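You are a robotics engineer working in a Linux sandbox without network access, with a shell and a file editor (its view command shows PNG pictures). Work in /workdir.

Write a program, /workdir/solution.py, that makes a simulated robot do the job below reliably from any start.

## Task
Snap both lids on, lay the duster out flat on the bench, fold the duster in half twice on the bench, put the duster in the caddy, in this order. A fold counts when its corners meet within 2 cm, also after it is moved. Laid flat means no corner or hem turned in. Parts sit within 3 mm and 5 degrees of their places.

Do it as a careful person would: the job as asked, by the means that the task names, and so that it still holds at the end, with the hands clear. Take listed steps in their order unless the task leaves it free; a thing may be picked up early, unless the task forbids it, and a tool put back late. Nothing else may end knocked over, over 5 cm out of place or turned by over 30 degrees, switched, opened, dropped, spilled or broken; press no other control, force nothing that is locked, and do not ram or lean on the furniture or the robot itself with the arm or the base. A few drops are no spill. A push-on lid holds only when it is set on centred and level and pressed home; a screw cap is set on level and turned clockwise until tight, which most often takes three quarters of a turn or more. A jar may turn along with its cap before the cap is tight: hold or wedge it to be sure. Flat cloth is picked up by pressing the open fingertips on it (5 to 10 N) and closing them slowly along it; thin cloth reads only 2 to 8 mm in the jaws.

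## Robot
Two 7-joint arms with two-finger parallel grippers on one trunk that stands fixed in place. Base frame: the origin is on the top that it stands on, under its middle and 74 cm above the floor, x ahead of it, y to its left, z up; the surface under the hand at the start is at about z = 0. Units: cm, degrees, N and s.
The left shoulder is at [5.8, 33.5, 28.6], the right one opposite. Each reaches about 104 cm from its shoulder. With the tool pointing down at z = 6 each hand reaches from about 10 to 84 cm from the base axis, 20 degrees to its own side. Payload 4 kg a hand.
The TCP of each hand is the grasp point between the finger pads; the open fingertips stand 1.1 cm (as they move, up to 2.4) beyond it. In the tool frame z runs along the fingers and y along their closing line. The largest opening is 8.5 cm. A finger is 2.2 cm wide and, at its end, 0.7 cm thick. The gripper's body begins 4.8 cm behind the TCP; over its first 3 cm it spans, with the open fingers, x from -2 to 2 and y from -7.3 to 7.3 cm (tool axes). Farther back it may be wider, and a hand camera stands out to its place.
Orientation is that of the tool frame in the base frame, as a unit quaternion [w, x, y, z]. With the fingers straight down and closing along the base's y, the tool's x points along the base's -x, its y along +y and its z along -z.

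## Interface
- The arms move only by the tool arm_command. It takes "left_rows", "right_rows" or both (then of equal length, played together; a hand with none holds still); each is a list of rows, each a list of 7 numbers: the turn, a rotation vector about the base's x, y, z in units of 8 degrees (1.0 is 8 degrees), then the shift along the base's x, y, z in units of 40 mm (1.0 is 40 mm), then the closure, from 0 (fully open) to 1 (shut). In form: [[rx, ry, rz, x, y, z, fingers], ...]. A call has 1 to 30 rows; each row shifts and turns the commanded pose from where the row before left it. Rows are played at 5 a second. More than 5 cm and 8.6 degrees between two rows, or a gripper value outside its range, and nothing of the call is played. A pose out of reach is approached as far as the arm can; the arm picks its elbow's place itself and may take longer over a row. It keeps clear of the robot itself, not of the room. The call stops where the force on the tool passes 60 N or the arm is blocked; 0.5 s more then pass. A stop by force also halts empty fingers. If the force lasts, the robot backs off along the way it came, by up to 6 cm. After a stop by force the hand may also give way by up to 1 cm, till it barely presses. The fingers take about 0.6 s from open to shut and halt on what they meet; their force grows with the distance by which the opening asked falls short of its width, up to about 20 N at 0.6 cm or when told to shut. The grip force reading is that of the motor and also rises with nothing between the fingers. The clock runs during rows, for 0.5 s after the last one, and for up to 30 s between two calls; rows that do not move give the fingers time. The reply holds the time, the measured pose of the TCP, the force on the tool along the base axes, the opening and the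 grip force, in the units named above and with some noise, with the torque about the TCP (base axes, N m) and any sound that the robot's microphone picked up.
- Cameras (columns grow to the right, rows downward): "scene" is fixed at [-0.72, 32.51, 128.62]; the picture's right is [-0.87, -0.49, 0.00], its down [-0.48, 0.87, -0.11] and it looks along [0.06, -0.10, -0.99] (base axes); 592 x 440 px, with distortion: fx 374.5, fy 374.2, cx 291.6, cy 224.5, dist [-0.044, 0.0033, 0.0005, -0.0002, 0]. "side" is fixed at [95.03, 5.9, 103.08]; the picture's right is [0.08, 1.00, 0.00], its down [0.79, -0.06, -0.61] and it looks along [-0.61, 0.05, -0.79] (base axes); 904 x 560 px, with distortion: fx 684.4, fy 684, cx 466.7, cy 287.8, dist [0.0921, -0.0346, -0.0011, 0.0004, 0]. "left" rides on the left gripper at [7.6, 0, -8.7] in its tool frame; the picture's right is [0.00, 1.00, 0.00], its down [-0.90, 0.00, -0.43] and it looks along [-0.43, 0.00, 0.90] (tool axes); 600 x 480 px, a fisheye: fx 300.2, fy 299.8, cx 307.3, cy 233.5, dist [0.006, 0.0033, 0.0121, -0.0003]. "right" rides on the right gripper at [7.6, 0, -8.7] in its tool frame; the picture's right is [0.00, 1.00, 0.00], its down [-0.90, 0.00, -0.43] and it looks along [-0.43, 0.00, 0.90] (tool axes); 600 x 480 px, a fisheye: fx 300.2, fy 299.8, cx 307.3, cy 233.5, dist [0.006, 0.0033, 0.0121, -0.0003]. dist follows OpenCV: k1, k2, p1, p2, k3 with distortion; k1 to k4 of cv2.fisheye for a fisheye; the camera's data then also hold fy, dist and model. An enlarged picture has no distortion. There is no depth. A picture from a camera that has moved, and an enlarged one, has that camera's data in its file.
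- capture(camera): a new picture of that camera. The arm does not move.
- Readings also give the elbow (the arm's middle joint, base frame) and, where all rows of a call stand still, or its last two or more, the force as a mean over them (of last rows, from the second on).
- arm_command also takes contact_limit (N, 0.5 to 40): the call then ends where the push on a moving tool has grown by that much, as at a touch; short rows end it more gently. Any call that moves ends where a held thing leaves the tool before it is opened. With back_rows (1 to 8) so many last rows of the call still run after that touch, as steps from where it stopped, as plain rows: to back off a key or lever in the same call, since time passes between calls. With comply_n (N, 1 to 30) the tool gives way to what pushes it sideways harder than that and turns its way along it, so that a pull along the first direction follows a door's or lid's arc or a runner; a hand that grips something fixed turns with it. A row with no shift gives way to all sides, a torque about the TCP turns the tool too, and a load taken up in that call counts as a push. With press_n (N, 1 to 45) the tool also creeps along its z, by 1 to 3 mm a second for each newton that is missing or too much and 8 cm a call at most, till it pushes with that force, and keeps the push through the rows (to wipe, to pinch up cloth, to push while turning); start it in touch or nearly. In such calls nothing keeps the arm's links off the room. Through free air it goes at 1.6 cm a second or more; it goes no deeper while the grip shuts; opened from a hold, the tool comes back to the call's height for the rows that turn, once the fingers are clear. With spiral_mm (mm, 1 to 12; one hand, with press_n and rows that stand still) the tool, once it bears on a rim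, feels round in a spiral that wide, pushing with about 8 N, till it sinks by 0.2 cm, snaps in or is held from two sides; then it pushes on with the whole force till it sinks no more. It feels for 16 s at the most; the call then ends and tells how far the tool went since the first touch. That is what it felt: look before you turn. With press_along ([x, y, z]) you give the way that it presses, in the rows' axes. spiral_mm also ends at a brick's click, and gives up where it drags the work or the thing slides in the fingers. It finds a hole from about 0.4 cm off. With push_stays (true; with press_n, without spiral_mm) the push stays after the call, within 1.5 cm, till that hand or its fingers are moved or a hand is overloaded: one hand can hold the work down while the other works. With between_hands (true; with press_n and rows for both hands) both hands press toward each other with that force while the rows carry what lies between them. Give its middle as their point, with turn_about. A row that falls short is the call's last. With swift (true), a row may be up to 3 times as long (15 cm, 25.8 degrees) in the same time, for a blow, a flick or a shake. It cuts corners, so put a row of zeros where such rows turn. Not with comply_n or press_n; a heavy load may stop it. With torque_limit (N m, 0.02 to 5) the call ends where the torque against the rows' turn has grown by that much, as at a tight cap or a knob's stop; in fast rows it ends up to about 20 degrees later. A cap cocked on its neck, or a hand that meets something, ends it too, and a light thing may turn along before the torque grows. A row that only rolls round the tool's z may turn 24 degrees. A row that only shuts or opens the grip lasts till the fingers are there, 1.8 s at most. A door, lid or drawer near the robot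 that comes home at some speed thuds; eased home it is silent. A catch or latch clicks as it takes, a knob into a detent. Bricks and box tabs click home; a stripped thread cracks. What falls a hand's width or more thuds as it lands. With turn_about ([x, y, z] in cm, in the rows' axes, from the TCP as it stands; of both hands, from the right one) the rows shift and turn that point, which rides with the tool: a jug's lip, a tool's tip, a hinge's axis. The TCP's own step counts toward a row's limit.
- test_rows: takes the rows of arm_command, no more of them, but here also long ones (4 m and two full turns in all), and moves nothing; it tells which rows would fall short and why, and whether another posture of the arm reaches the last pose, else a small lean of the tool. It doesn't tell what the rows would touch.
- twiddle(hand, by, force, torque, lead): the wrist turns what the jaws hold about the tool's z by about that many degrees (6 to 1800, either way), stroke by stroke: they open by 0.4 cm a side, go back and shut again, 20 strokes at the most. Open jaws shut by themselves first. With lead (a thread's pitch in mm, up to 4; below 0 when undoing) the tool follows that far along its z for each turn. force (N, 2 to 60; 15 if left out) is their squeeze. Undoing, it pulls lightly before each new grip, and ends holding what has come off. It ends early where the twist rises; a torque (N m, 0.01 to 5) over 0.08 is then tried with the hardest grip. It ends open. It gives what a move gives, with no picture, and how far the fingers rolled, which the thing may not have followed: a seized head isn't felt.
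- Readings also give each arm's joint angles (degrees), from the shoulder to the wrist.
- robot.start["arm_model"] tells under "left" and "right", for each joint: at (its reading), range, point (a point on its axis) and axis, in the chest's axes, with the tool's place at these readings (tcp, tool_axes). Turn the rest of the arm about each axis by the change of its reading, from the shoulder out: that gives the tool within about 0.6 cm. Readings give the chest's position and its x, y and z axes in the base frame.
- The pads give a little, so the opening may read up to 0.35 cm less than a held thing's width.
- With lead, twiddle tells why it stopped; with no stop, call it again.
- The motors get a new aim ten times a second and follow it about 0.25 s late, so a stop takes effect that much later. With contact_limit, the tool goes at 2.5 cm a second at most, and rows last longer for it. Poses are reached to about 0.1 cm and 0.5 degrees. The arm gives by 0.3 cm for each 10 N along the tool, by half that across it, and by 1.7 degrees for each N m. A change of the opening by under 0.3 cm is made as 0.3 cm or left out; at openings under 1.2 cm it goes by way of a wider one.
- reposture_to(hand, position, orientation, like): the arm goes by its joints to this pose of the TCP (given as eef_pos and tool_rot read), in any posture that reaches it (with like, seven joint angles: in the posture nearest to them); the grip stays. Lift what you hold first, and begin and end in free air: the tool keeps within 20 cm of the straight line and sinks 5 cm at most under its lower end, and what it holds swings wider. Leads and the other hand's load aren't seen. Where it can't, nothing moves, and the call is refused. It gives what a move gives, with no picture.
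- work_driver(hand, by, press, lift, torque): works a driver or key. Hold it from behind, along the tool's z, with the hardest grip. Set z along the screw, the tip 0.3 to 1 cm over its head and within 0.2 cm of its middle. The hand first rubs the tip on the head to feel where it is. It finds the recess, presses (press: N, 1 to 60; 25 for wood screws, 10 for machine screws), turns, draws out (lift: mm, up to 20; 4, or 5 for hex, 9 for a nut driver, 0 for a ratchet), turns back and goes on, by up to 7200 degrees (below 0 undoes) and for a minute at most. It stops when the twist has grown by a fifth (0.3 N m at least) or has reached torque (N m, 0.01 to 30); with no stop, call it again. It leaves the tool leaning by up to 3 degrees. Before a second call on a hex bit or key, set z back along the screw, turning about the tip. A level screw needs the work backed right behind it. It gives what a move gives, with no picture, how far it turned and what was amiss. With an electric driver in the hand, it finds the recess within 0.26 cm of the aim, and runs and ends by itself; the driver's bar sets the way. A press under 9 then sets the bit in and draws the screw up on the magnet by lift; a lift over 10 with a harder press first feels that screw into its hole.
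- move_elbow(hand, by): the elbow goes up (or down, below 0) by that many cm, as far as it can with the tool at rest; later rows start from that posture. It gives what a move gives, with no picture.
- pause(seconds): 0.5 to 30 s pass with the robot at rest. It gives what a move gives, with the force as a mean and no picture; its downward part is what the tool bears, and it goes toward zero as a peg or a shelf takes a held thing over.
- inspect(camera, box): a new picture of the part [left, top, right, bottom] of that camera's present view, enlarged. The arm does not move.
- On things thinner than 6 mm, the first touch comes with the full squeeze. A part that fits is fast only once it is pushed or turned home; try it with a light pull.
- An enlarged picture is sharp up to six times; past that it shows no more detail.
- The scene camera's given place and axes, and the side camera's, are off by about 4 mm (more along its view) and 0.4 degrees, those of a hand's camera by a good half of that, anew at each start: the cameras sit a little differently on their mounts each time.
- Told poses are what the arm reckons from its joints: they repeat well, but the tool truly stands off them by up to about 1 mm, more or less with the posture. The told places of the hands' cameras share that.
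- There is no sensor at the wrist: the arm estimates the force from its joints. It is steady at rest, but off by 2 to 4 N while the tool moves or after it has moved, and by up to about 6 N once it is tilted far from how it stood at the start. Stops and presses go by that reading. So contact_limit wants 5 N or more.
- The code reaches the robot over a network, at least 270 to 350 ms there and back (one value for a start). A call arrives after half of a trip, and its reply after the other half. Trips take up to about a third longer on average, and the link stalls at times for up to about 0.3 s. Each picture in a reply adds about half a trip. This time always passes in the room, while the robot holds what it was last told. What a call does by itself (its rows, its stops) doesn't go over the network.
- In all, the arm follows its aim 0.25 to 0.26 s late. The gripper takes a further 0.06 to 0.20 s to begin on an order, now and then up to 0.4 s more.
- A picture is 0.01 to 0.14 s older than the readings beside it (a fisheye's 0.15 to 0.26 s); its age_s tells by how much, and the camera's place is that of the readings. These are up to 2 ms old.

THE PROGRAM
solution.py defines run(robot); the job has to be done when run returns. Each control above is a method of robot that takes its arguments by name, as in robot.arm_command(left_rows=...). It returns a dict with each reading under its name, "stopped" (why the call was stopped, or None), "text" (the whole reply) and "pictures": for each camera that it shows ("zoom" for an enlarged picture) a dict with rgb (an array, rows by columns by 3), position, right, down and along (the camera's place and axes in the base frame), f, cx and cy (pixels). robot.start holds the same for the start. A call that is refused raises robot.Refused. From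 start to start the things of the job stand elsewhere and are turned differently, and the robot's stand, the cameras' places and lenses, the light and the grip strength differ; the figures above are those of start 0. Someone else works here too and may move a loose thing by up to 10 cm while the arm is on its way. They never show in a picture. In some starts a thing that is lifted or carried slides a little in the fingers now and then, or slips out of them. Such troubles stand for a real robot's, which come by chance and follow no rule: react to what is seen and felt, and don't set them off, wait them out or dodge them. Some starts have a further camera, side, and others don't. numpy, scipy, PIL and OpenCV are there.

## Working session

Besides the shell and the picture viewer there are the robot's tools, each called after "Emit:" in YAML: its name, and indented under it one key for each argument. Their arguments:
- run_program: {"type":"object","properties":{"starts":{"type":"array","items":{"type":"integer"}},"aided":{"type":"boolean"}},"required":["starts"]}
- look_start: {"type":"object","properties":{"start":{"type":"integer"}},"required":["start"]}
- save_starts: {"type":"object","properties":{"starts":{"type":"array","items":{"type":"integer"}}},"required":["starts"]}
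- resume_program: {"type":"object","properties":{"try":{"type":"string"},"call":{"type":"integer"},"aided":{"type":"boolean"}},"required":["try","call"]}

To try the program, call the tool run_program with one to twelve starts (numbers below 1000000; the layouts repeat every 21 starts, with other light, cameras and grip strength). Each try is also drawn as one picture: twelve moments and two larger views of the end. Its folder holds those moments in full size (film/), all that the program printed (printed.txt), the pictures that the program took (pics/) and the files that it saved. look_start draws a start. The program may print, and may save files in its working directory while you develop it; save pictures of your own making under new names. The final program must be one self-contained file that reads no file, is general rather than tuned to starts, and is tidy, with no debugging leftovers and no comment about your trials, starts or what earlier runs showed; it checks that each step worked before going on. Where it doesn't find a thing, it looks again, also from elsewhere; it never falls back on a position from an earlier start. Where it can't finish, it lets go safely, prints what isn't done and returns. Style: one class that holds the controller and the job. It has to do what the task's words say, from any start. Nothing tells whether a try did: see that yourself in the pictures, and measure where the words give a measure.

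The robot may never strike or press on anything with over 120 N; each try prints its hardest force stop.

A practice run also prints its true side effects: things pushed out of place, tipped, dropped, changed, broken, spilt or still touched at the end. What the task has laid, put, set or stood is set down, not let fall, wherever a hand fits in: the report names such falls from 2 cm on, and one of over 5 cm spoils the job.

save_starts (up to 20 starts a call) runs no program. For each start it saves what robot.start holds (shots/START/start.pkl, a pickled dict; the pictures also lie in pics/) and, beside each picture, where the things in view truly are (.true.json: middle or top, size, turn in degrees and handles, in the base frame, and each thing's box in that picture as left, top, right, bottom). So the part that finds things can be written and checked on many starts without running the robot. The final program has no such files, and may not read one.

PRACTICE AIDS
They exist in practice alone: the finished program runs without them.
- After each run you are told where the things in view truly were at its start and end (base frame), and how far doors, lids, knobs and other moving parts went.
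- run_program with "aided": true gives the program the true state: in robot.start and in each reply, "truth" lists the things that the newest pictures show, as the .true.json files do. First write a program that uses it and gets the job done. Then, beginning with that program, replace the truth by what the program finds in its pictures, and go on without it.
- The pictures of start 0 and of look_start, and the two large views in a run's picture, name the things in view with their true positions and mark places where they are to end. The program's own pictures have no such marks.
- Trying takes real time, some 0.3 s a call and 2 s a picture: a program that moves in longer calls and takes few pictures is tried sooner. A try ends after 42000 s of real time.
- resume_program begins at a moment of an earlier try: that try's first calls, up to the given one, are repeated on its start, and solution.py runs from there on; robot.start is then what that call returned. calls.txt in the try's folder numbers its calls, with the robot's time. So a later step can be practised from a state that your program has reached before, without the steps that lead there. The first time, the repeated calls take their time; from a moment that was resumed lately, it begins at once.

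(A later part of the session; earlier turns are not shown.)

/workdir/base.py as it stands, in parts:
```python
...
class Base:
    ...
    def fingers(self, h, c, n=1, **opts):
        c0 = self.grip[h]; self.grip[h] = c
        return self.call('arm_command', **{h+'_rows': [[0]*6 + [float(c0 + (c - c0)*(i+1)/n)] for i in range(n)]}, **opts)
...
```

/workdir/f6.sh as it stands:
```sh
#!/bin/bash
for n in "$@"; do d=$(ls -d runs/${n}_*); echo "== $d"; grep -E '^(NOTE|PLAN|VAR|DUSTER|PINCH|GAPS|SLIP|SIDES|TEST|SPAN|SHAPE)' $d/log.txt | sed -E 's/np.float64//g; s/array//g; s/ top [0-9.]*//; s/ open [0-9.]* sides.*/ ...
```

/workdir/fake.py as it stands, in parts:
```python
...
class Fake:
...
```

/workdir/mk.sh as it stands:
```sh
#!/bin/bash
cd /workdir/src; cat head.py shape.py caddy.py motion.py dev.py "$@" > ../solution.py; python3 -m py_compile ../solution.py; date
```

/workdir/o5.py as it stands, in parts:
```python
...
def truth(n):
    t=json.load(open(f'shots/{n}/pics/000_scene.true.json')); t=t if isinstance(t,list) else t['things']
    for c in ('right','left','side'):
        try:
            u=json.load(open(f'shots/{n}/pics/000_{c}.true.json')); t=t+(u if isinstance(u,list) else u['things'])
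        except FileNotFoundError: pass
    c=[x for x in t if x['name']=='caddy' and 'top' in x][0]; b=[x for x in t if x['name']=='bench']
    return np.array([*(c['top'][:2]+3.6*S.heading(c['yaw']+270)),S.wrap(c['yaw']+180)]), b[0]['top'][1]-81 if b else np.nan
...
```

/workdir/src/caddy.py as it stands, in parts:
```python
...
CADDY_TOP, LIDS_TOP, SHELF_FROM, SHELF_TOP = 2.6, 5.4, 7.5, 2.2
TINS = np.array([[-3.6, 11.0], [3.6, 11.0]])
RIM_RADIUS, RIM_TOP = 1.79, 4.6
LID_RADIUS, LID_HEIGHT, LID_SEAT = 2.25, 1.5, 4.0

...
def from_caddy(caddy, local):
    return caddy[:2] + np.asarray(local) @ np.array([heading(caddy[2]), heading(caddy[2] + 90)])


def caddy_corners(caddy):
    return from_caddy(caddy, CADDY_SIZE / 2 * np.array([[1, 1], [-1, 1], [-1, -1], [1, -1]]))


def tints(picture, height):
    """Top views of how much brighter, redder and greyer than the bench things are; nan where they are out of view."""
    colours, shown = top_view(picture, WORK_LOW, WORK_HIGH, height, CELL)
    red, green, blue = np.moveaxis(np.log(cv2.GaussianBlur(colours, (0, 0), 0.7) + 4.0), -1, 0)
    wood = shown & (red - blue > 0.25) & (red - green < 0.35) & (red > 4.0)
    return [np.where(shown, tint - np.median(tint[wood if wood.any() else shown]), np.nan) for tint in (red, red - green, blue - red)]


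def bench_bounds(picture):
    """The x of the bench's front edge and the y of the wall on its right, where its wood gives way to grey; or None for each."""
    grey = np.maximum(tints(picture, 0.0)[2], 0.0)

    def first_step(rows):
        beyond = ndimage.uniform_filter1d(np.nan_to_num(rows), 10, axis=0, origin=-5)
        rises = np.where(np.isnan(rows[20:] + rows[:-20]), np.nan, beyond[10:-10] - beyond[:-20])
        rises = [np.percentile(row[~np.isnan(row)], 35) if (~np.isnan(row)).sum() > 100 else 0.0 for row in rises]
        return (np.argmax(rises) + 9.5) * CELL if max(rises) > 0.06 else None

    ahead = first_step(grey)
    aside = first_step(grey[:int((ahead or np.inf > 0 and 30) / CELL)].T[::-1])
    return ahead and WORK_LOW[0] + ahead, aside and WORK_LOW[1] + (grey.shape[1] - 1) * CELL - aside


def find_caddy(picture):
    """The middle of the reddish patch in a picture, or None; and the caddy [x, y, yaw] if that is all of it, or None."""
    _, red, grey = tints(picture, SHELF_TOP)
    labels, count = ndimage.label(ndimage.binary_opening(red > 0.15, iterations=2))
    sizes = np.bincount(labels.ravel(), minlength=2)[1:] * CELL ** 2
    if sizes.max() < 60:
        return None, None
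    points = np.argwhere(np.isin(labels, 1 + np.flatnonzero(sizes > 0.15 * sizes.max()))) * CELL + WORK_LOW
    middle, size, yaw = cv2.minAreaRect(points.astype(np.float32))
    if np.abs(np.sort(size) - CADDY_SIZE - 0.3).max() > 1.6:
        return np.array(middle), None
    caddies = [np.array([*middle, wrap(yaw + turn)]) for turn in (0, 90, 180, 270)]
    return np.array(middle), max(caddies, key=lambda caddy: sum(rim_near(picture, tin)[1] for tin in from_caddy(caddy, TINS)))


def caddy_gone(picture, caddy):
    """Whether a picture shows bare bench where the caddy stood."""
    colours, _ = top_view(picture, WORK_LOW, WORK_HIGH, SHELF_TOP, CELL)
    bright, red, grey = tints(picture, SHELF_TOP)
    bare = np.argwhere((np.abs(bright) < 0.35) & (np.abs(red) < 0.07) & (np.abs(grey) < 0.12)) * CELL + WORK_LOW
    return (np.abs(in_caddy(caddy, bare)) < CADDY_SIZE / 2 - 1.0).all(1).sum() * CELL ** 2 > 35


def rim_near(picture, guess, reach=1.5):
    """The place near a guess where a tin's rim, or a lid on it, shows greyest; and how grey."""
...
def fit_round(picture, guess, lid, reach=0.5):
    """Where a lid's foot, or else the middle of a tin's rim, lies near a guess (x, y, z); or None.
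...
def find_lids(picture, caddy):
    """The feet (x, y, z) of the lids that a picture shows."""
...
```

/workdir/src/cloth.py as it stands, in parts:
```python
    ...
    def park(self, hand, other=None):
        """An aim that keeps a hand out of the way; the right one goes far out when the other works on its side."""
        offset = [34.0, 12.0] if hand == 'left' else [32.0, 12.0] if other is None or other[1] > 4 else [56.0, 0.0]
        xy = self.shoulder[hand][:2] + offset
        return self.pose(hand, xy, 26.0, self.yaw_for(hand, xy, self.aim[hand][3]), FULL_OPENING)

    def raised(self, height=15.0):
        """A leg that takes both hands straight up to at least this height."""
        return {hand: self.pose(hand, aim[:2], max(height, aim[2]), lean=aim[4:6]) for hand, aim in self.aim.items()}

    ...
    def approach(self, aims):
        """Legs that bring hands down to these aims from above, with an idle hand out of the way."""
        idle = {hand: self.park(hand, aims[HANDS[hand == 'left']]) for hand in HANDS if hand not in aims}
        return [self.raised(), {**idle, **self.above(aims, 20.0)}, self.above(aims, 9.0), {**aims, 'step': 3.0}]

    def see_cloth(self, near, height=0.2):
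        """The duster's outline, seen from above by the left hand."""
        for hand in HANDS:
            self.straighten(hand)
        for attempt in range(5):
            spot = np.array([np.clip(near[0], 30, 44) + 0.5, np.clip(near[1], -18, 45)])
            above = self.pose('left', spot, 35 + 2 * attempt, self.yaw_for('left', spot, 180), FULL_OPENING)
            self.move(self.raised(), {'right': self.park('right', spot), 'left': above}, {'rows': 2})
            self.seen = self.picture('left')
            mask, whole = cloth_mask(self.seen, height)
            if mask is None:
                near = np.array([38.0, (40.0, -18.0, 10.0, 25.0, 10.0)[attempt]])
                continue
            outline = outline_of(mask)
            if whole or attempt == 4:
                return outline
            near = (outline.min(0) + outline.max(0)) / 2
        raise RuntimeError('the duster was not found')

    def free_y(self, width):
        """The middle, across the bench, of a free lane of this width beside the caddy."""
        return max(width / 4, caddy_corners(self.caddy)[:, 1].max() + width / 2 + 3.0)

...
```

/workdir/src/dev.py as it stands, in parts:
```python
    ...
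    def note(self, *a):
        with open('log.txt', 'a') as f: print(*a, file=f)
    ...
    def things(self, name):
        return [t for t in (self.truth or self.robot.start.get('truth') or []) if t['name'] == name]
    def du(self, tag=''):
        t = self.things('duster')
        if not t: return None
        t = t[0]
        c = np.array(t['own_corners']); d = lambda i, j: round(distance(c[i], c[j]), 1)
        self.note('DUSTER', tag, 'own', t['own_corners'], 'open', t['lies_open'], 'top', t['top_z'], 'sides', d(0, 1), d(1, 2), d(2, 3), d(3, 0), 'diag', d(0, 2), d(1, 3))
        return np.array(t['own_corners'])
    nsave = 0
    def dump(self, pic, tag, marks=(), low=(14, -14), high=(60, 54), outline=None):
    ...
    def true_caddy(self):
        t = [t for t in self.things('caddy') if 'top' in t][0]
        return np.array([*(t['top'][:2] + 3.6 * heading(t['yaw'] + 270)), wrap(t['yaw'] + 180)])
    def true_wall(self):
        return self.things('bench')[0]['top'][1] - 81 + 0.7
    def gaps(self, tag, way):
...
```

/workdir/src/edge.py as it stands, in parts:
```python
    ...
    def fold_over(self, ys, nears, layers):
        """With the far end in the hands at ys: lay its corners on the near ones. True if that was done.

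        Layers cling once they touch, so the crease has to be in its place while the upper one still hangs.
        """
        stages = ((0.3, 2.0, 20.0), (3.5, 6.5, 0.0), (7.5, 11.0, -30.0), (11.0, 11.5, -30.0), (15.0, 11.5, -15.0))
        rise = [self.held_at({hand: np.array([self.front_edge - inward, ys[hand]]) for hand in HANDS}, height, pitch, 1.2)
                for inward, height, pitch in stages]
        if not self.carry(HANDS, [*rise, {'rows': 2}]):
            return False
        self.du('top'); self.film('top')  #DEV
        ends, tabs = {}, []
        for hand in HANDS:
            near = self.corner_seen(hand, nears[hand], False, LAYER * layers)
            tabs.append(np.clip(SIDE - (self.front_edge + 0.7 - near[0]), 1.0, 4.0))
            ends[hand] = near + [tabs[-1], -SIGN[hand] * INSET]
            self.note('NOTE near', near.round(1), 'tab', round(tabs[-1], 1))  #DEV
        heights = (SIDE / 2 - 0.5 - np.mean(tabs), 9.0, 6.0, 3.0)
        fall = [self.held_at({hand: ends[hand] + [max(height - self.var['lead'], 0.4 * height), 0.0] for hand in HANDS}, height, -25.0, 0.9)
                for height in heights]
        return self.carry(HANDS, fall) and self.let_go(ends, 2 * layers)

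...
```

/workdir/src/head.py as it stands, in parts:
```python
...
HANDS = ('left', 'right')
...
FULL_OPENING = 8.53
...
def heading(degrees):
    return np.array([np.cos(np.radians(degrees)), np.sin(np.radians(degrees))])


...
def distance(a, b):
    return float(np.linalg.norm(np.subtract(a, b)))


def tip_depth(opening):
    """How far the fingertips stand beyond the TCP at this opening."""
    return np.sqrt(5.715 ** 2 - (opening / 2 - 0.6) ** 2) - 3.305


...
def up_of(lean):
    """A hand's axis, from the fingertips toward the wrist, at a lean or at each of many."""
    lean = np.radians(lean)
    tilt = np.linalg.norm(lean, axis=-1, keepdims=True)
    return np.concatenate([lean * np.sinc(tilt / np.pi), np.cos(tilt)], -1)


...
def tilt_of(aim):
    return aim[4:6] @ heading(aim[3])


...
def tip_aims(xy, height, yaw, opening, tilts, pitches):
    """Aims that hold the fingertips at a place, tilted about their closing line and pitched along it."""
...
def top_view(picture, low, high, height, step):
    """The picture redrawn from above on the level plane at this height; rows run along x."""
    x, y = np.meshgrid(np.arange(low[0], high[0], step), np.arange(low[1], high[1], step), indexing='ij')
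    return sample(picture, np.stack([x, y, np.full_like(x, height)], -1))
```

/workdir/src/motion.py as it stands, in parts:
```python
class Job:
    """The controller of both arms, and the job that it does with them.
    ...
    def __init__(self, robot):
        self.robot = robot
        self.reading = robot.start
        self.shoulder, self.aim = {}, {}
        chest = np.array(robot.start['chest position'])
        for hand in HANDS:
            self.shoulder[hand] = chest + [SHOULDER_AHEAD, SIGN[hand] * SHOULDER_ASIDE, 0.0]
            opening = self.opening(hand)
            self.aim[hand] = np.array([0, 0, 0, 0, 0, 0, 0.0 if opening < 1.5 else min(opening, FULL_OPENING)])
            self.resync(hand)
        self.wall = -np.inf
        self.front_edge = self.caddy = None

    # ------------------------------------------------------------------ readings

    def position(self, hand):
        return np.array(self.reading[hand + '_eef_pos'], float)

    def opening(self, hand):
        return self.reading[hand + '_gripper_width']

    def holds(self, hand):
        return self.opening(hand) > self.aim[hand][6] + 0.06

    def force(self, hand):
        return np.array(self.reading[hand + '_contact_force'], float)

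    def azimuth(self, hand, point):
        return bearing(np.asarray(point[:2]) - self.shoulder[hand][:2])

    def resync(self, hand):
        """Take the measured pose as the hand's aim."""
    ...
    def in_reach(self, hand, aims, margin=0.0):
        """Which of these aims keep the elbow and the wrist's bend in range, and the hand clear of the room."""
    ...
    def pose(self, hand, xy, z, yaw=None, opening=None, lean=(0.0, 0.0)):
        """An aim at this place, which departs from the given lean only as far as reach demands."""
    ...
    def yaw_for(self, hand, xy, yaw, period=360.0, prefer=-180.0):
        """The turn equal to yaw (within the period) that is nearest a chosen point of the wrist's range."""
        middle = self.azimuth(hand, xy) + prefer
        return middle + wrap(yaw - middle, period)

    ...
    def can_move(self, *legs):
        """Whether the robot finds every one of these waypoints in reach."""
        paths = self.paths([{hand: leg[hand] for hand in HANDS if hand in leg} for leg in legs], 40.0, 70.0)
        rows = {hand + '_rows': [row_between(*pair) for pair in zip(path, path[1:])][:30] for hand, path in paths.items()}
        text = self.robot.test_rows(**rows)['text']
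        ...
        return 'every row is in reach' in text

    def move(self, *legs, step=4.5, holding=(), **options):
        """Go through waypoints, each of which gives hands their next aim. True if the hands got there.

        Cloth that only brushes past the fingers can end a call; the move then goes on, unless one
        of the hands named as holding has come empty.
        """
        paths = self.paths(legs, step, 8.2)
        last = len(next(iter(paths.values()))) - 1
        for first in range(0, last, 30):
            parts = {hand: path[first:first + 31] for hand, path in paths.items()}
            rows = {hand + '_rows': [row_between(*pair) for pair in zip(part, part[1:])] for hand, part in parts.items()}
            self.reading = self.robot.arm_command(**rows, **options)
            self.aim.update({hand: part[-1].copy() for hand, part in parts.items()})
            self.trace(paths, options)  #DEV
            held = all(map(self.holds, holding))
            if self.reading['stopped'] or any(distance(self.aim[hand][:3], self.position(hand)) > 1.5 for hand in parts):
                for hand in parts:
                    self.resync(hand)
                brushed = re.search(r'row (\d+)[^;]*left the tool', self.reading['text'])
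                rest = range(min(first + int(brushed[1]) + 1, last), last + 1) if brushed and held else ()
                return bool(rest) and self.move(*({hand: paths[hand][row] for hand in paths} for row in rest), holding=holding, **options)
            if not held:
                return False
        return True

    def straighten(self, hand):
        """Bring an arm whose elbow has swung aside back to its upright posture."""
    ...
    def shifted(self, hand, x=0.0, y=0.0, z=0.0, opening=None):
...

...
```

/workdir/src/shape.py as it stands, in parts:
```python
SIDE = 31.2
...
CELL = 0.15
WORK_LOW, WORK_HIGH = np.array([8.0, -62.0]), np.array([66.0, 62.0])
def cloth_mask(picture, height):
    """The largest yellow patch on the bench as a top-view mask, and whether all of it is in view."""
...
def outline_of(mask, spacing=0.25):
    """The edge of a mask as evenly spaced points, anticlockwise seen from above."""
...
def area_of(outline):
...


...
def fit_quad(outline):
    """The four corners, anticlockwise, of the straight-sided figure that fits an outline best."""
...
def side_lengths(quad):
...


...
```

```bash
cd /workdir && python3 - <<'EOF'
p='src/caddy.py'; s=open(p).read()
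s=s.replace("""    _, red, grey = tints(picture, SHELF_TOP)
    labels""","""    red = tints(picture, 0.6 * CADDY_TOP)[1]
    labels""")
s=s.replace("""    colours, _ = top_view(picture, WORK_LOW, WORK_HIGH, SHELF_TOP, CELL)
    bright, red, grey = tints(picture, SHELF_TOP)
    bare = np.argwhere((np.abs(bright) < 0.35) & (np.abs(red) < 0.07) & (np.abs(grey) < 0.12)) * CELL + WORK_LOW""","""    bright, red, grey = tints(picture, 0.6 * CADDY_TOP)
    bare = np.argwhere((bright > -0.5) & (red < 0.1) & (np.abs(grey) < 0.2)) * CELL + WORK_LOW""")
s=s.replace("""    aside = first_step(grey[:int((ahead or np.inf > 0 and 30) / CELL)].T[::-1])
    return ahead and WORK_LOW[0] + ahead, aside and WORK_LOW[1] + (grey.shape[1] - 1) * CELL - aside""","""    if ahead is None:
        return None
    aside = first_step(grey[:int(ahead / CELL)].T[::-1])
    return WORK_LOW[0] + ahead, WORK_LOW[1] + (grey.shape[1] - 1) * CELL - aside if aside else -np.inf""")
s=s.replace("where its wood gives way to grey; or None for each.","where its wood gives way to grey; or None.")
open(p,'w').write(s)
EOF
./mk.sh cloth.py edge.py y7.py; python3 o5.py 2>&1 | sed 's/np.float64//g; s/lids.*gone/gone/'; cat > o6.py <<'EOF'
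import json,cv2,numpy as np,solution as S
def load(f):
    p=json.load(open(f+'.json')); p={k:(np.array(v) if isinstance(v,list) else v) for k,v in p.items()}; p['rgb']=cv2.imread(f+'.png')[:,:,::-1].copy(); return p
D='runs/004_start0/pics/'
for f,g,lid in (('026_right',(39.1,-10.8,2.2),1),('026_right',(33,-13.9,4.6),0),('029_right',(32.9,-14.1,5.2),1),('029_right',(26.5,-17.2,4.6),0),('033_right',(32.9,-14.1,4.6),1),('033_right',(26.5,-17.2,4.6),0),('021_right',(26.5,-17.2,4.6),0),('021_right',(33,-13.9,4.6),0),('021_right',(38.9,-10.5,2.2),1),('021_right',(20.1,-20.2,2.2),1)):
    p=load(D+f); r=S.fit_round(p,g,lid); print(f,g,lid,None if r is None else (r-g).round(2), 'cam',p['position'].round(1))
p=load('runs/003_start0/pics/003_zoom')
for g,lid in (((39.1,-10.8,2.2),1),((32.9,-14.1,4.6),0),((26.5,-17.4,4.6),0)):
    r=S.fit_round(p,g,lid); print('zoom',g,None if r is None else (r-g).round(2))
EOF
python3 o6.py
```

```text
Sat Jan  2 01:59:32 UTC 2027
0 cam [38.  4.] caddy [-0.   0.5 -0.7] edge 56.38 wall 0.1 gone 0 True
10 cam [38.  5.] caddy [-0.1 -0.3  0.3] edge 56.22 wall -1.1 gone 0 True
12 cam [38.  5.] caddy [ 0.3 -0.2  0.1] edge 57.28 wall -1.1 gone 0 True
14 cam [38. -3.] caddy [-0.5  1.  -0. ] edge 55.78 wall 0.8 gone 0 True
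16 cam [40. 10.] caddy [-0.4 -0.   0.1] edge 56.38 wall -0.6 gone 0 True
18 cam [42.  0.] caddy [0.1 0.5 0.2] edge 56.22 wall -0.7 gone 0 True
19 cam [44.  6.] caddy [-0.1  0.   0.4] edge 56.38 wall -0.8 gone 0 True
2 cam [41.  7.] caddy [0.5 0.8 0.4] edge 56.52 wall 0.4 gone 0 True
3 cam [39. -7.] caddy [-0.2  0.2 -0.3] edge 56.52 wall -0.5 gone 0 True
4 cam [41.  6.] caddy [-0.1  0.3  0.1] edge 56.52 wall -0.3 gone 0 True
7 cam [40.  7.] caddy [-0.3  0.3  0.6] edge 55.92 wall -0.0 gone 0 True
9 cam [38.  5.] caddy [-0.   0.3  0.2] edge 56.82 wall -0.3 gone 0 True
026_right (39.1, -10.8, 2.2) 1 [-0.07 -0.01 -0.17] cam [ 32.4 -14.4  13.6]
026_right (33, -13.9, 4.6) 0 [-0.45  0.26 -0.13] cam [ 32.4 -14.4  13.6]
029_right (32.9, -14.1, 5.2) 1 [-0.04  0.09 -0.19] cam [ 26.3 -17.5  16.7]
029_right (26.5, -17.2, 4.6) 0 [-0.34  0.23 -0.13] cam [ 26.3 -17.5  16.7]
033_right (32.9, -14.1, 4.6) 1 [-0.02  0.1  -0.23] cam [ 26.3 -17.5  16. ]
033_right (26.5, -17.2, 4.6) 0 [-0.34  0.24 -0.12] cam [ 26.3 -17.5  16. ]
021_right (26.5, -17.2, 4.6) 0 [-0.31  0.25 -0.1 ] cam [ 19.8 -20.9  20.6]
021_right (33, -13.9, 4.6) 0 [-0.33  0.31 -0.16] cam [ 19.8 -20.9  20.6]
021_right (38.9, -10.5, 2.2) 1 [ 0.4   0.35 -0.53] cam [ 19.8 -20.9  20.6]
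021_right (20.1, -20.2, 2.2) 1 [-0.16 -0.01  0.02] cam [ 19.8 -20.9  20.6]
zoom (39.1, -10.8, 2.2) [ 0.01  0.23 -0.2 ]
zoom (32.9, -14.1, 4.6) [-0.07  0.26 -0.32]
zoom (26.5, -17.4, 4.6) [-0.1   0.2  -0.19]
```

```bash
cd /workdir && cat > o7.py <<'EOF'
import pickle,glob,sys,itertools,numpy as np,solution as S
for tag,layers in (('fold1',2),('fold2',4),('stow',4)):
    out=[]
    for f in sorted(sum((glob.glob(f'runs/{n}_start*/v*_{tag}.pkl') for n in sys.argv[1:]),[])):
        d=pickle.load(open(f,'rb'))
        if not d['truth']: continue
        c=np.array(d['truth'][0]['own_corners']); g=sorted(S.distance(a,b) for a,b in itertools.combinations(c,2)); g=g[1] if layers==2 else g[-1]
        m,_=S.cloth_mask(d['pic'],0.12*(layers+1)+0.6*(tag=='stow')); o=S.outline_of(m); q=S.fit_quad(o); s=np.sort(S.side_lengths(q))
        corner=max(np.linalg.norm(o-p,axis=1).min() for p in q)
        bulge=max(-S.cv2.pointPolygonTest(q.astype(np.float32),(float(x),float(y)),True) for x,y in o)
        out.append((round(g,1),f"{f[5:8]}/{f.split('start')[1].split('/')[0]}",' '.join(f'{v:.1f}' for v in s),round(corner,1),round(bulge,1),round(S.area_of(o))))
    print(tag); [print(' ',*o) for o in sorted(out)]
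EOF
python3 o7.py 059 060 061 062 063 064 065 066
```

```text
fold1
  0.4 063/14 15.5 15.8 31.2 31.5 0.5 0.4 489
  0.6 062/14 15.4 15.6 31.3 31.5 0.5 0.4 486
  0.8 061/14 15.5 15.7 31.1 31.5 0.5 0.5 487
  1.0 060/9 15.6 15.6 31.7 32.1 0.5 0.5 499
  1.1 060/0 15.3 15.6 31.4 31.5 0.5 0.4 485
  1.1 060/7 15.4 15.5 31.1 31.6 0.5 0.4 485
  1.2 060/10 15.6 15.9 31.5 32.1 0.5 0.4 500
  1.3 059/13 15.4 15.5 31.6 31.7 0.6 0.3 489
  1.5 060/3 15.1 15.9 31.1 32.0 0.5 0.6 490
  1.7 060/14 15.2 15.5 31.5 31.7 0.8 0.5 486
  1.9 060/12 15.7 16.3 31.7 32.7 0.5 0.5 516
  2.0 060/4 15.7 15.7 31.9 32.4 0.5 0.3 505
  2.3 060/18 15.7 15.9 31.8 31.9 0.4 0.1 502
  2.9 060/19 17.0 17.3 31.6 32.2 0.7 0.3 545
  3.0 060/2 16.8 17.0 31.1 31.7 0.4 0.2 529
fold2
  0.7 060/18 15.4 15.6 15.9 15.9 0.3 0.2 247
  1.1 059/13 15.5 15.6 15.7 15.9 0.4 0.3 246
  1.2 060/0 15.2 15.5 15.6 16.0 0.5 0.2 242
  1.3 060/9 15.8 16.0 16.1 16.1 0.7 0.3 255
  1.4 065/14 15.3 15.5 15.6 15.8 0.3 0.3 243
  1.5 064/14 15.2 15.6 15.6 15.8 0.4 0.3 243
  1.6 060/10 15.6 15.8 16.1 16.9 1.4 0.4 258
  1.6 060/3 15.4 15.4 15.7 16.0 0.5 0.4 247
  2.1 060/12 16.0 16.1 16.4 16.4 0.5 0.4 262
  2.2 060/7 15.4 15.5 15.9 15.9 0.5 0.2 245
  2.5 060/4 15.7 15.8 16.3 16.6 1.3 0.5 258
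  2.5 066/14 15.6 15.7 15.7 15.7 0.8 0.5 246
  2.6 060/14 15.2 15.7 16.0 16.0 0.6 0.2 245
  4.0 062/14 14.3 14.5 15.3 15.9 0.3 0.3 224
  13.8 063/14 14.0 14.1 15.5 15.6 0.4 0.3 218
  18.7 060/2 15.4 15.6 17.2 17.2 0.5 0.3 266
  18.9 060/19 15.8 16.0 17.4 17.4 0.4 0.2 275
stow
  0.9 059/13 15.1 15.2 15.3 16.1 0.3 0.2 238
  1.6 060/10 15.2 16.2 16.4 16.7 1.9 0.4 257
  1.6 060/7 15.3 15.5 15.6 15.6 0.6 0.3 239
  1.7 064/14 14.4 15.0 15.5 16.7 0.7 0.6 236
  2.4 065/14 14.5 14.5 15.4 16.1 0.5 0.8 230
  3.0 060/14 13.9 14.8 16.2 17.4 1.2 0.6 238
  3.1 066/14 14.8 15.3 15.9 16.1 1.3 0.7 240
  3.2 060/0 13.7 14.5 15.3 16.1 0.5 0.4 222
  4.5 060/3 12.7 15.4 16.1 16.1 1.3 0.5 220
  6.2 060/18 14.7 15.0 15.5 16.4 0.8 0.5 235
  6.8 060/4 13.7 14.1 16.0 16.1 1.2 0.3 219
  10.2 060/9 14.1 14.3 15.7 16.5 2.0 0.4 222
  18.7 060/2 15.3 15.8 17.1 17.2 0.4 0.4 267
  19.0 060/19 11.5 15.9 16.8 16.9 1.9 0.9 219
  27.2 060/12 16.6 19.1 25.0 25.4 9.0 0.2 373
```

```bash
cd /workdir && cat > src/lids.py <<'EOF'

    # ------------------------------------------------------------------ looking round

    def look(self, near, height):
        """A picture that the left hand takes from high above a place."""
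        for hand in HANDS:
            self.straighten(hand)
        spot = np.array([np.clip(near[0], 30, 44) + 0.5, np.clip(near[1], -18, 45)])
        above = self.pose('left', spot, height, self.yaw_for('left', spot, 180), FULL_OPENING)
        self.move(self.raised(), {'right': self.park('right', spot), 'left': above}, {'rows': 2})
        return self.picture('left')

    def see_caddy(self):
        """Find the caddy anew; gives the picture that shows it."""
        near = np.array([42.0, -12.0]) if self.caddy is None else self.caddy[:2] + [4.0, 8.0]
        for attempt in range(5):
            picture = self.look(near, 35 + 2 * attempt)
            middle, caddy = find_caddy(picture)
            self.note('CADDY', None if caddy is None else (caddy - self.true_caddy()).round(1), 'true', self.true_caddy().round(1))  #DEV
            if caddy is not None:
                self.caddy = caddy
                return picture
            if self.caddy is not None and not caddy_gone(picture, self.caddy):
                return picture
            near = np.array([38.0, (30.0, -18.0, 10.0, 45.0, 10.0)[attempt]]) if middle is None else middle
        raise RuntimeError('the caddy was not found')

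    def survey(self):
        """Find the caddy, the wall and the bench's front edge. The edge is first seen, then felt with shut fingers."""
        picture = self.see_caddy()
        for attempt in range(4):
            bounds = bench_bounds(picture)
            if bounds:
                self.wall = min(bounds[1] + 1.4, caddy_corners(self.caddy)[:, 1].min())
                spot = np.array([bounds[0] + 3.0, self.free_y(SIDE) + 4 * attempt])
                aim = self.pose('left', spot, tip_depth(0.0) - 1.5, self.yaw_for('left', spot, 180), 0.0)
                self.move(*self.approach({'left': aim}))
                self.move({'left': self.shifted('left', x=-4.0)}, step=0.2, contact_limit=6)
                edge, touched = self.position('left')[0] - 1.1, self.reading['stopped']
                self.note('EDGE seen', np.round(bounds, 2), 'felt', round(edge, 2), self.force('left'), 'wall', round(self.wall - self.true_wall(), 1))  #DEV
                self.move({'left': self.shifted('left', x=1.5)}, {'left': self.shifted('left', x=1.5, z=12.0)})
                if touched and abs(edge - bounds[0]) < 2.0:
                    self.front_edge = edge
                    return
            picture = self.look([44.0, 10.0 * attempt], 38.0)
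        raise RuntimeError('the edge of the bench was not found')

    # ------------------------------------------------------------------ the lids

    def lid_aim(self, foot, tilt, yaw, aside):
        """The right hand's aim, turned nearest to yaw, that holds a lid with its foot at a place; or None.

        The hand must also reach a little higher up, and there so far aside as to bare that place to its camera.
        """
        yaws = self.azimuth('right', foot) - 180 + np.arange(-150, 151, 10)
        aims = np.vstack([tip_aims(foot[:2], foot[2] + 0.35, turn, 2 * LID_RADIUS, [tilt], [0.0]) for turn in yaws])
        higher = aims + np.column_stack([*(aside * heading(yaws)), np.full(len(yaws), 3.0), np.zeros((len(yaws), 4))])
        aims = aims[self.in_reach('right', aims, 1.0) & self.in_reach('right', higher, 0.6)]
        return aims[np.argmin(np.abs(aims[:, 3] - yaw))] if len(aims) else None

    def seat_of(self, tin):
        return np.array([*from_caddy(self.caddy, TINS[tin]), LID_SEAT])

    def take_lid(self, foot, tin, askew):
        """Grip the lid at foot in a way that also serves at its tin. True if it is in the fingers."""
        for tilt in sorted(range(-32, 33, 4), key=abs):
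            aim = self.lid_aim(foot, tilt, self.azimuth('right', foot) - 180 + askew, 0.0)
            seat = None if aim is None else self.lid_aim(self.seat_of(tin), tilt, aim[3], LID_ASIDE)
            if seat is not None and self.can_move(*self.approach({'right': aim}), {'right': seat}):
                break
        else:
            raise RuntimeError('a lid is out of reach')
        aim[6] = 2 * LID_RADIUS + 1.8
        self.move(*self.approach({'right': aim + [0, 0, 3.5, 0, 0, 0, 0]}), {'rows': 2})
        picture = self.picture('right')
        seen = fit_round(picture, foot, True, 1.2)
        self.lid_note('over', picture, tilt=tilt, off=None if seen is None else seen - foot)  #DEV
        if seen is None or distance(seen, foot) > 2.0:
            return False
        aim[:2] += seen[:2] - foot[:2]
        if not self.move({'right': aim + [0, 0, 2.5, 0, 0, 0, 0]}, {'right': aim}, step=0.5, contact_limit=10):
            return False
        self.move({'right': self.shifted('right', opening=2 * LID_RADIUS - 1.0), 'rows': 4}, {'rows': 3})
        if abs(self.opening('right') - 2 * LID_RADIUS) < 0.3:
            return True
        self.leave_lid()
        return False

    def leave_lid(self):
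        self.move({'right': self.shifted('right', opening=2 * LID_RADIUS + 1.4), 'rows': 3}, {'rows': 3})
        self.move({'right': self.shifted('right', z=3.5), 'step': 1.5})

    def line_up(self, tin):
        """Carry the lid in the fingers to just above a tin. Gives the aim at which it will be seated, or None."""
        tilt = tilt_of(self.aim['right'])
        for _ in range(3):
            seat = self.seat_of(tin)
            aim = self.lid_aim(seat, tilt, self.aim['right'][3], LID_ASIDE)
            if aim is None:
                return None
            aside = np.array([*(LID_ASIDE * heading(aim[3])), LIDS_TOP + 0.7 - LID_SEAT])
            beside = aim + [*aside, 0, 0, 0, 0]
            beside[6] = self.aim['right'][6]
            clear = self.shifted('right', z=max(0.0, beside[2] - self.aim['right'][2]))
            over = {**self.above({'right': beside}, clear[2]), 'left': self.park('left')}
            if not self.move({'right': clear}, over, {'right': beside}, {'rows': 3}, step=2.0, holding=['right']):
                return None
            picture = self.picture('right')
            lid = fit_round(picture, seat + aside, True, 0.9)
            rim = fit_round(picture, [*rim_near(picture, seat[:2])[0], RIM_TOP], False)
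            self.lid_note('beside', picture, lid=None if lid is None else lid - seat - aside, rim=None if rim is None else rim - seat - [0, 0, 0.6])  #DEV
            if lid is not None and rim is not None:
                aim = self.aim['right'].copy()
                aim[:3] = self.position('right') + rim - lid + [0, 0, LID_SEAT - RIM_TOP]
                aim[:2] += self.var['miss'] * heading(40 + 120 * tin)  #DEV
                return aim
            self.see_caddy()
        return None

    def seat_lid(self, aim):
        """Lower the lid in the fingers to an aim; if it comes to bear on the rim, feel round for the seat."""
        self.move({'right': aim + [0, 0, 1.8, 0, 0, 0, 0]}, {'right': aim + [0, 0, 1.1, 0, 0, 0, 0]}, {'rows': 2}, step=1.5)
        astray = aim[:2] - self.position('right')[:2]
        self.move({'right': self.shifted('right', *astray)}, {'right': self.shifted('right', *astray, -1.1)}, step=0.12, contact_limit=6)
        self.lid_note('down', None, astray=astray, short=self.position('right')[2] - aim[2])  #DEV
        if self.position('right')[2] > aim[2] + 0.3:
            self.move({'right': self.aim['right'], 'rows': 5}, press_n=11, spiral_mm=5, press_along=[0, 0, -1])
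            self.resync('right')
            self.lid_note('spiral', None, short=self.position('right') - aim[:3])  #DEV

    def press_home(self, force):
        """With the open fingers just above a lid that they have set on, shut them and press on its middle."""
        aim = self.aim['right']
        tilt = tilt_of(aim)
        middle = aim[:2] - up_of(aim[4:6])[:2] * (tip_depth(2 * LID_RADIUS) - 0.5) - np.clip(tilt / 4, -0.9, 0.9) * heading(aim[3])
        above = tip_aims(middle, LIDS_TOP + 1.4, aim[3], 0.0, [tilt], [0.0])[0]
        self.move({'right': above, 'rows': 4}, {'rows': 2})
        self.move({'right': self.shifted('right', z=-1.8)}, step=0.15, contact_limit=6)
        proud = self.position('right')[2] - above[2] + 1.4
        self.lid_note('touch', None, proud=proud)  #DEV
        for push in (25, 45) if proud < 0.5 or force else ():
            if not self.snapped:
                self.move({'right': self.aim['right'], 'rows': 8}, press_n=push, press_along=[0, 0, -1])
                self.resync('right')
                self.lid_note('pressed', None, push=push, snap=self.snapped)  #DEV
        self.move({'right': self.shifted('right', z=4.0), 'step': 1.5})

    def fit_lid(self, foot, tin, attempt):
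        """Put the lid at foot on a tin and press it home. True if it snapped."""
        self.snapped = False
        if not self.take_lid(foot, tin, 50 * ((attempt + 1) % 3 - 1)):
            return False
        if not self.move({'right': self.shifted('right', z=1.0)}, step=0.2, contact_limit=9) and self.holds('right'):
            self.move({'right': self.shifted('right', z=-0.2)})
            self.leave_lid()
            return foot[2] == LID_SEAT
        aim = self.line_up(tin) if self.holds('right') else None
        if aim is None:
            self.set_lid_down()
            return False
        self.seat_lid(aim)
        self.leave_lid()
        self.press_home(attempt > 1)
        return self.snapped

    def set_lid_down(self):
        """Set a lid that is still in the fingers down on the bench, beside the caddy."""
        if self.holds('right'):
            foot = np.array([self.front_edge - 10.0, self.free_y(0.0) + 4.0, 0.0])
            aim = self.lid_aim(foot, tilt_of(self.aim['right']), self.aim['right'][3], 0.0)
            aim = self.pose('right', foot, 2.6) if aim is None else np.array([*aim[:6], self.aim['right'][6]])
            self.move(*self.approach({'right': aim + [0, 0, 6.0, 0, 0, 0, 0]}))
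            self.move({'right': aim - [0, 0, 0.4, 0, 0, 0, 0]}, step=0.3, contact_limit=6)
        self.leave_lid()

    def close_tins(self):
        """Snap a lid on each tin."""
        fast, attempts = [False, False], [0, 0]
        while True:
            picture = self.see_caddy()
            lids = [lid for lid in find_lids(picture, self.caddy) if lid[0] > 12.0 and lid[1] > self.wall]
            covers = [[distance(lid[:2], self.seat_of(tin)[:2]) < 1.5 for lid in lids] for tin in (0, 1)]
            self.lid_note('found', picture, lids=np.array(lids), fast=fast)  #DEV
            open_tins = [tin for tin in (0, 1) if not (fast[tin] and any(covers[tin]))]
            if not open_tins:
                return
            tin = min(open_tins, key=attempts.__getitem__)
            if attempts[tin] == 6:
                raise RuntimeError('a lid is not on its tin')
            free = [lid for lid, taken in zip(lids, covers[1 - tin]) if not taken]
            if free:
                fast[tin] = self.fit_lid(min(free, key=lambda lid: distance(lid, self.seat_of(tin))), tin, attempts[tin])
            attempts[tin] += 1
EOF
python3 - <<'EOF'
p='/workdir/src/caddy.py'; s=open(p).read()
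s=s.replace("LID_RADIUS, LID_HEIGHT, LID_SEAT = 2.25, 1.5, 4.0","LID_RADIUS, LID_HEIGHT, LID_SEAT, LID_ASIDE = 2.25, 1.5, 4.0, 5.3")
open(p,'w').write(s)
p='/workdir/src/motion.py'; s=open(p).read()
s=s.replace("""        self.front_edge = self.caddy = None
""","""        self.front_edge = self.caddy = None
        self.snapped = False
""")
s=s.replace("""            self.aim.update({hand: part[-1].copy() for hand, part in parts.items()})
""","""            self.aim.update({hand: part[-1].copy() for hand, part in parts.items()})
            self.snapped |= bool(re.search(r'heard:.*snap', self.reading['text']))
""")
open(p,'w').write(s)
p='/workdir/src/cloth.py'; s=open(p).read()
s=s.replace("""        return self.pose(hand, xy, 26.0, self.yaw_for(hand, xy, self.aim[hand][3]), FULL_OPENING)""","""        return self.pose(hand, xy, 26.0, self.yaw_for(hand, xy, self.aim[hand][3]), None if self.holds(hand) else FULL_OPENING)""")
old=s[s.index("        for hand in HANDS:\n            self.straighten(hand)"):s.index("            mask, whole = cloth_mask")]
s=s.replace(old,"""        for attempt in range(5):
            self.seen = self.look(near, 35 + 2 * attempt)
            if caddy_gone(self.seen, self.caddy):
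                self.note('NOTE Caddy gone')  #DEV
                self.see_caddy()
""")
open(p,'w').write(s)
p='/workdir/src/dev.py'; s=open(p).read()
s=s.replace("""        return [t for t in (self.truth or self.robot.start.get('truth') or []) if t['name'] == name]
""","""        return [t for t in (self.truth or self.robot.start.get('truth') or []) if t['name'] == name]
    def lid_note(self, tag, picture, **k):
        import pickle
        f = lambda v: np.round(v, 2).tolist() if v is not None else None
        self.note('LID', tag, {a: f(b) for a, b in k.items()}, 'true', [(t['centre'][:2], t['foot_top_z'][0], t['tilt']) for t in self.things('pot lid')])
        if picture is not None:
            self.nsave += 1
            pickle.dump(dict(pic=picture, truth=self.truth), open(f'l{self.nsave:02d}_{tag}.pkl', 'wb'))
""")
s=s.replace("""        t = [t for t in self.things('caddy') if 'top' in t][0]
        return""","""        t = [t for t in self.things('caddy') if 'top' in t]
        if not t: return np.zeros(3)
        t = t[0]
        return""")
s=s.replace("""        return self.things('bench')[0]['top'][1] - 81 + 0.7""","""        t = self.things('bench') or [t for t in self.robot.start.get('truth', []) if t['name'] == 'bench']
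        return t[0]['top'][1] - 81 + 0.7 if t else 0""")
open(p,'w').write(s)
EOF
cat > src/y8.py <<'EOF'

    var = dict(miss=0.0)
    def work(self):
        import os
        start = int(os.path.basename(os.getcwd()).split('start')[1])
        self.var['miss'] = {0: 0.15, 2: 0.3, 9: 0.2}.get(start, 0.0)
        self.survey()
        self.close_tins()
        self.note('DONE', self.reading['clock'])


def run(robot):
    try:
        Job(robot).work()
    except RuntimeError as error:
        print(error)
EOF
./mk.sh cloth.py lids.py edge.py y8.py; cat > o8.py <<'EOF'
"""Lid plans for all layouts, from the true places."""
import pickle,numpy as np,solution as S,o5t
from fake import Fake
import os; os.makedirs('/tmp/fk/x',exist_ok=True)
for n in range(21):
    C,W=o5t.truth(n); j=S.Job(Fake(n,[])); j.caddy=C; j.wall=W+0.7 if W==W else -55.3; out=[]
    for tin in (0,1):
        foot=np.array([*S.from_caddy(C,[(-10.6,10.6)[tin],11]),2.2])
        for tilt in sorted(range(-32,33,4),key=abs):
            aim=j.lid_aim(foot,tilt,j.azimuth('right',foot)-180,0.0); seat=None if aim is None else j.lid_aim(j.seat_of(tin),tilt,aim[3],S.LID_ASIDE)
            if seat is not None: out.append((foot[:2].round().tolist(),tilt,round(aim[3]),round(seat[3]))); break
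        else: out.append(None)
    print(n,round(j.wall),out)
EOF
sed -n '1,9p' o5.py > o5t.py; python3 o8.py
```

```text
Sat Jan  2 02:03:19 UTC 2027
0 -45 [([20.0, -21.0], -12, -139, -143), ([39.0, -11.0], 0, -146, -145)]
1 -55 [([28.0, -36.0], 8, -308, -310), ([29.0, -15.0], 0, -141, -94)]
2 -45 [([39.0, -6.0], 0, -140, -139), ([40.0, -27.0], 0, -170, -169)]
3 -55 [([20.0, -43.0], 24, -337, -345), ([17.0, -22.0], 28, -16, -13)]
4 -45 [([38.0, -12.0], 0, -146, -147), ([45.0, -32.0], 0, -178, -178)]
5 -45 [([41.0, -7.0], 0, -143, -141), ([40.0, -28.0], 0, -172, -171)]
6 -45 [([28.0, -5.0], 0, -128, -129), ([47.0, -15.0], 0, -156, -158)]
7 -45 [([20.0, -13.0], -4, -125, -125), ([41.0, -10.0], 0, -147, -142)]
8 -45 [([18.0, -27.0], -24, -155, -157), ([32.0, -12.0], 0, -141, -103)]
9 -45 [([22.0, -15.0], -4, -132, -129), ([43.0, -9.0], 0, -147, -143)]
10 -45 [([18.0, -22.0], -16, -137, -133), ([30.0, -4.0], 0, -130, -131)]
11 -45 [([40.0, -37.0], 0, -186, -226), ([19.0, -33.0], -24, -182, -185)]
12 -45 [([39.0, -37.0], 0, -187, -223), ([20.0, -29.0], -20, -165, -167)]
13 -55 [([38.0, -43.0], 0, -198, -158), ([18.0, -38.0], -24, -202, -200)]
14 -55 [([48.0, -40.0], 0, -189, -186), ([29.0, -50.0], -8, -136, -134)]
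15 -55 [([19.0, -43.0], 20, -359, -343), ([23.0, -22.0], 20, -259, -297)]
16 -45 [([28.0, -28.0], 8, -286, -288), ([17.0, -10.0], 4, -185, -269)]
17 -45 [([22.0, -10.0], 0, -124, -124), ([43.0, -8.0], 0, -146, -151)]
18 -50 [([18.0, -24.0], -20, -144, -145), ([39.0, -24.0], 0, -165, -181)]
19 -45 [([27.0, -27.0], -8, -164, -160), ([30.0, -6.0], 0, -132, -129)]
20 -45 [([20.0, -14.0], -4, -126, -123), ([40.0, -6.0], 0, -141, -138)]
```

```bash
cd /workdir && cat > o9.py <<'EOF'
"""Smoke test of the lid code with the perception stubbed."""
import os,sys,numpy as np,solution as S,o5t,fake
n=int(sys.argv[1]); C,W=o5t.truth(n); pk=os.path.abspath('runs/060_start14/v01_plan.pkl')
class F(fake.Fake):
    def arm_command(s,**k):
        r=super().arm_command(**k); rows=k.get('right_rows')
        if rows and abs((1-rows[-1][6])*8.53-3.5)<0.05: r['right_gripper_width']=4.46
        if k.get('contact_limit')==6: r['stopped']='x'
        if k.get('press_n')==45: r['text']='heard: snap'; state.append(1)
        return r
state=[]
f=F(n,[pk]); d=f'/tmp/fk/000_start{n}'; os.makedirs(d,exist_ok=True); os.chdir(d); open('log.txt','w')
S.find_caddy=lambda p:(C[:2],C); S.bench_bounds=lambda p:(56.2,W); S.fit_round=lambda p,g,l,r=0.5:np.array(g)+0.05
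S.find_lids=lambda p,c:[np.array([*S.from_caddy(C,S.TINS[t] if len(state)>t else [(-10.6,10.6)[t],11]),2.2]) for t in (0,1)]
S.Job.straighten=lambda s,h:None
try: S.Job(f).work()
except RuntimeError as e: print(e)
print(''.join(l[:130]+'\n' for l in open('log.txt').read().split('\n')[:int(sys.argv[2])]))
EOF
sed -i 's/abs(edge - bounds\[0\]) < 2.0/abs(edge - bounds[0]) < 2.3/' src/lids.py; ./mk.sh cloth.py lids.py edge.py y8.py; python3 o9.py 3 34
```

```text
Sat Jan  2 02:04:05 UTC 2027Traceback (most recent call last):
  File "/workdir/o9.py", line 16, in <module>
    try: S.Job(f).work()
         ~~~~~~~~~~~~~^^
  File "/workdir/solution.py", line 1497, in work
    self.close_tins()
    ~~~~~~~~~~~~~~~^^
  File "/workdir/solution.py", line 1124, in close_tins
    self.lid_note('found', picture, lids=np.array(lids), fast=fast)  #DEV
    ~~~~~~~~~~~~~^^^^^^^^^^^^^^^^^^^^^^^^^^^^^^^^^^^^^^^^^^^^^^^^^^
  File "/workdir/solution.py", line 685, in lid_note
    self.note('LID', tag, {a: f(b) for a, b in k.items()}, 'true', [(t['centre'][:2], t['foot_top_z'][0], t['tilt']) for t in self.things('pot lid')])
                              ~^^^
  File "/workdir/solution.py", line 684, in <lambda>
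    f = lambda v: np.round(v, 2).tolist() if v is not None else None
                  ~~~~~~~~^^^^^^
    return _wrapfunc(a, 'round', decimals=decimals, out=out)
    return _wrapit(obj, method, *args, **kwds)
    result = getattr(arr, method)(*args, **kwds)
numpy._core._exceptions._UFuncOutputCastingError: Cannot cast ufunc 'multiply' output from dtype('float64') to dtype('bool') with casting rule 'same_kind'
```

```bash
cd /workdir && sed -i 's/f = lambda v: np.round(v, 2).tolist()/f = lambda v: np.round(np.array(v, float), 2).tolist()/' src/dev.py; ./mk.sh cloth.py lids.py edge.py y8.py; python3 o9.py 3 34
```

```text
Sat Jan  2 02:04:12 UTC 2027
  . t=5.8 (0s) L [42.5, -12.0, 35.0] y-180 l0 F[0, 0, 0] w8.53 g20 R [62.0, -33.0, 26.0] y-0 l0 F[0, 0, 0] w8.53 g20 
CADDY [ 29.4 -31.5  97. ] true [0. 0. 0.]
  . t=9.4 (0s) L [59.2, 7.8, 0.9] y-180 l0 F[0, 0, 53] w0.5 g20 R [38.0, -21.0, 26.0] y-0 l0 F[0, 0, 0] w8.53 g20 
  . t=14.2 (0s) L [55.2, 7.8, 0.9] y-180 l0 F[0, 0, 53] w0.5 g20 {'contact_limit': 6} 
EDGE seen [ 56.2 -56. ] felt 54.1 [ 0.          0.         52.50738738] wall 0.7
  . t=15.8 (0s) L [56.7, 7.8, 12.9] y-180 l0 F[0, 0, 0] w0.5 g20 
  . t=19.1 (0s) L [33.9, -18.0, 35.0] y-180 l0 F[0, 0, 0] w8.53 g20 R [62.0, -33.0, 26.0] y-0 l0 F[0, 0, 0] w8.53 g20 
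CADDY [ 29.4 -31.5  97. ] true [0. 0. 0.]
LID found {'lids': [[19.8, -43.4, 2.2], [17.22, -22.36, 2.2]], 'fast': [0.0, 0.0]} true []
  . t=26.0 (0s) L [37.9, 22.6, 29.2] y-180 l0 F[0, 0, 0] w8.53 g20 R [35.2, -39.5, 22.1] y-217 l15 F[0, 0, 0] w7.09 g20 
  . t=31.2 (0s) L [40.0, 45.0, 26.0] y-180 l0 F[0, 0, 0] w8.53 g20 R [20.4, -43.1, 8.5] y-337 l24 F[0, 0, 0] w6.3 g20 
LID over {'tilt': 24.0, 'off': [0.05, 0.05, 0.05]} true []
  . t=33.6 (0s) R [20.5, -43.1, 5.0] y-337 l24 F[0, 0, 0] w6.3 g20 {'contact_limit': 10} 
  . t=35.9 (0s) R [20.5, -43.1, 5.0] y-337 l24 F[0, 0, 0] w4.46 g20 
  . t=37.8 (0s) R [20.5, -43.1, 6.0] y-337 l24 F[0, 0, 0] w4.46 g20 {'contact_limit': 9} 
  . t=40.9 (0s) L [40.0, 45.0, 26.0] y-180 l0 F[0, 0, 0] w8.53 g20 R [24.7, -34.9, 8.9] y-345 l24 F[0, 0, 0] w4.46 g20 
LID beside {'lid': [0.05, 0.05, 0.05], 'rim': [0.05, -0.25, 0.05]} true []
  . t=43.1 (0s) R [19.6, -36.6, 7.9] y-345 l24 F[0, 0, 0] w4.46 g20 
  . t=46.2 (0s) R [19.6, -36.6, 6.8] y-345 l24 F[0, 0, 0] w4.46 g20 {'contact_limit': 6} 
LID down {'astray': [0.0, 0.0], 'short': 0.0} true []
  . t=48.3 (0s) R [19.6, -36.6, 6.8] y15 l24 F[0, 0, 0] w5.9 g20 
  . t=49.8 (0s) R [19.6, -36.6, 10.3] y15 l24 F[0, 0, 0] w5.9 g20 
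  . t=51.9 (0s) R [18.8, -36.8, 9.4] y15 l24 F[0, 0, 0] w0.5 g20 
  . t=55.1 (0s) R [18.8, -36.8, 7.6] y15 l24 F[0, 0, 0] w0.5 g20 {'contact_limit': 6} 
LID touch {'proud': -0.4} true []
  . t=57.6 (0s) R [18.8, -36.8, 7.6] y15 l24 F[0, 0, 0] w0.5 g20 {'press_n': 25, 'press_along': [0, 0, -1]} 
LID pressed {'push': 25.0, 'snap': 0.0} true []
  . t=60.1 (0s) R [18.8, -36.8, 7.6] y15 l24 F[0, 0, 0] w0.5 g20 {'press_n': 45, 'press_along': [0, 0, -1]} heard: snap
LID pressed {'push': 45.0, 'snap': 1.0} true []
  . t=61.6 (0s) R [18.8, -36.8, 11.6] y15 l24 F[0, 0, 0] w0.5 g20 
  . t=68.5 (0s) L [36.3, 6.1, 31.6] y-180 l0 F[0, 0, 0] w8.53 g20 R [45.5, -34.5, 21.8] y-207 l9 F[0, 0, 0] w0.5 g20 
  . t=73.3 (0s) L [33.9, -18.0, 35.0] y-180 l0 F[0, 0, 0] w8.53 g20 R [62.0, -33.0, 26.0] y-345 l0 F[0, 0, 0] w0.5 g20 
CADDY [ 29.4 -31.5  97. ] true [0. 0. 0.]
LID found {'lids': [[18.95, -36.45, 2.2], [17.22, -22.36, 2.2]], 'fast': [1.0, 0.0]} true []
```

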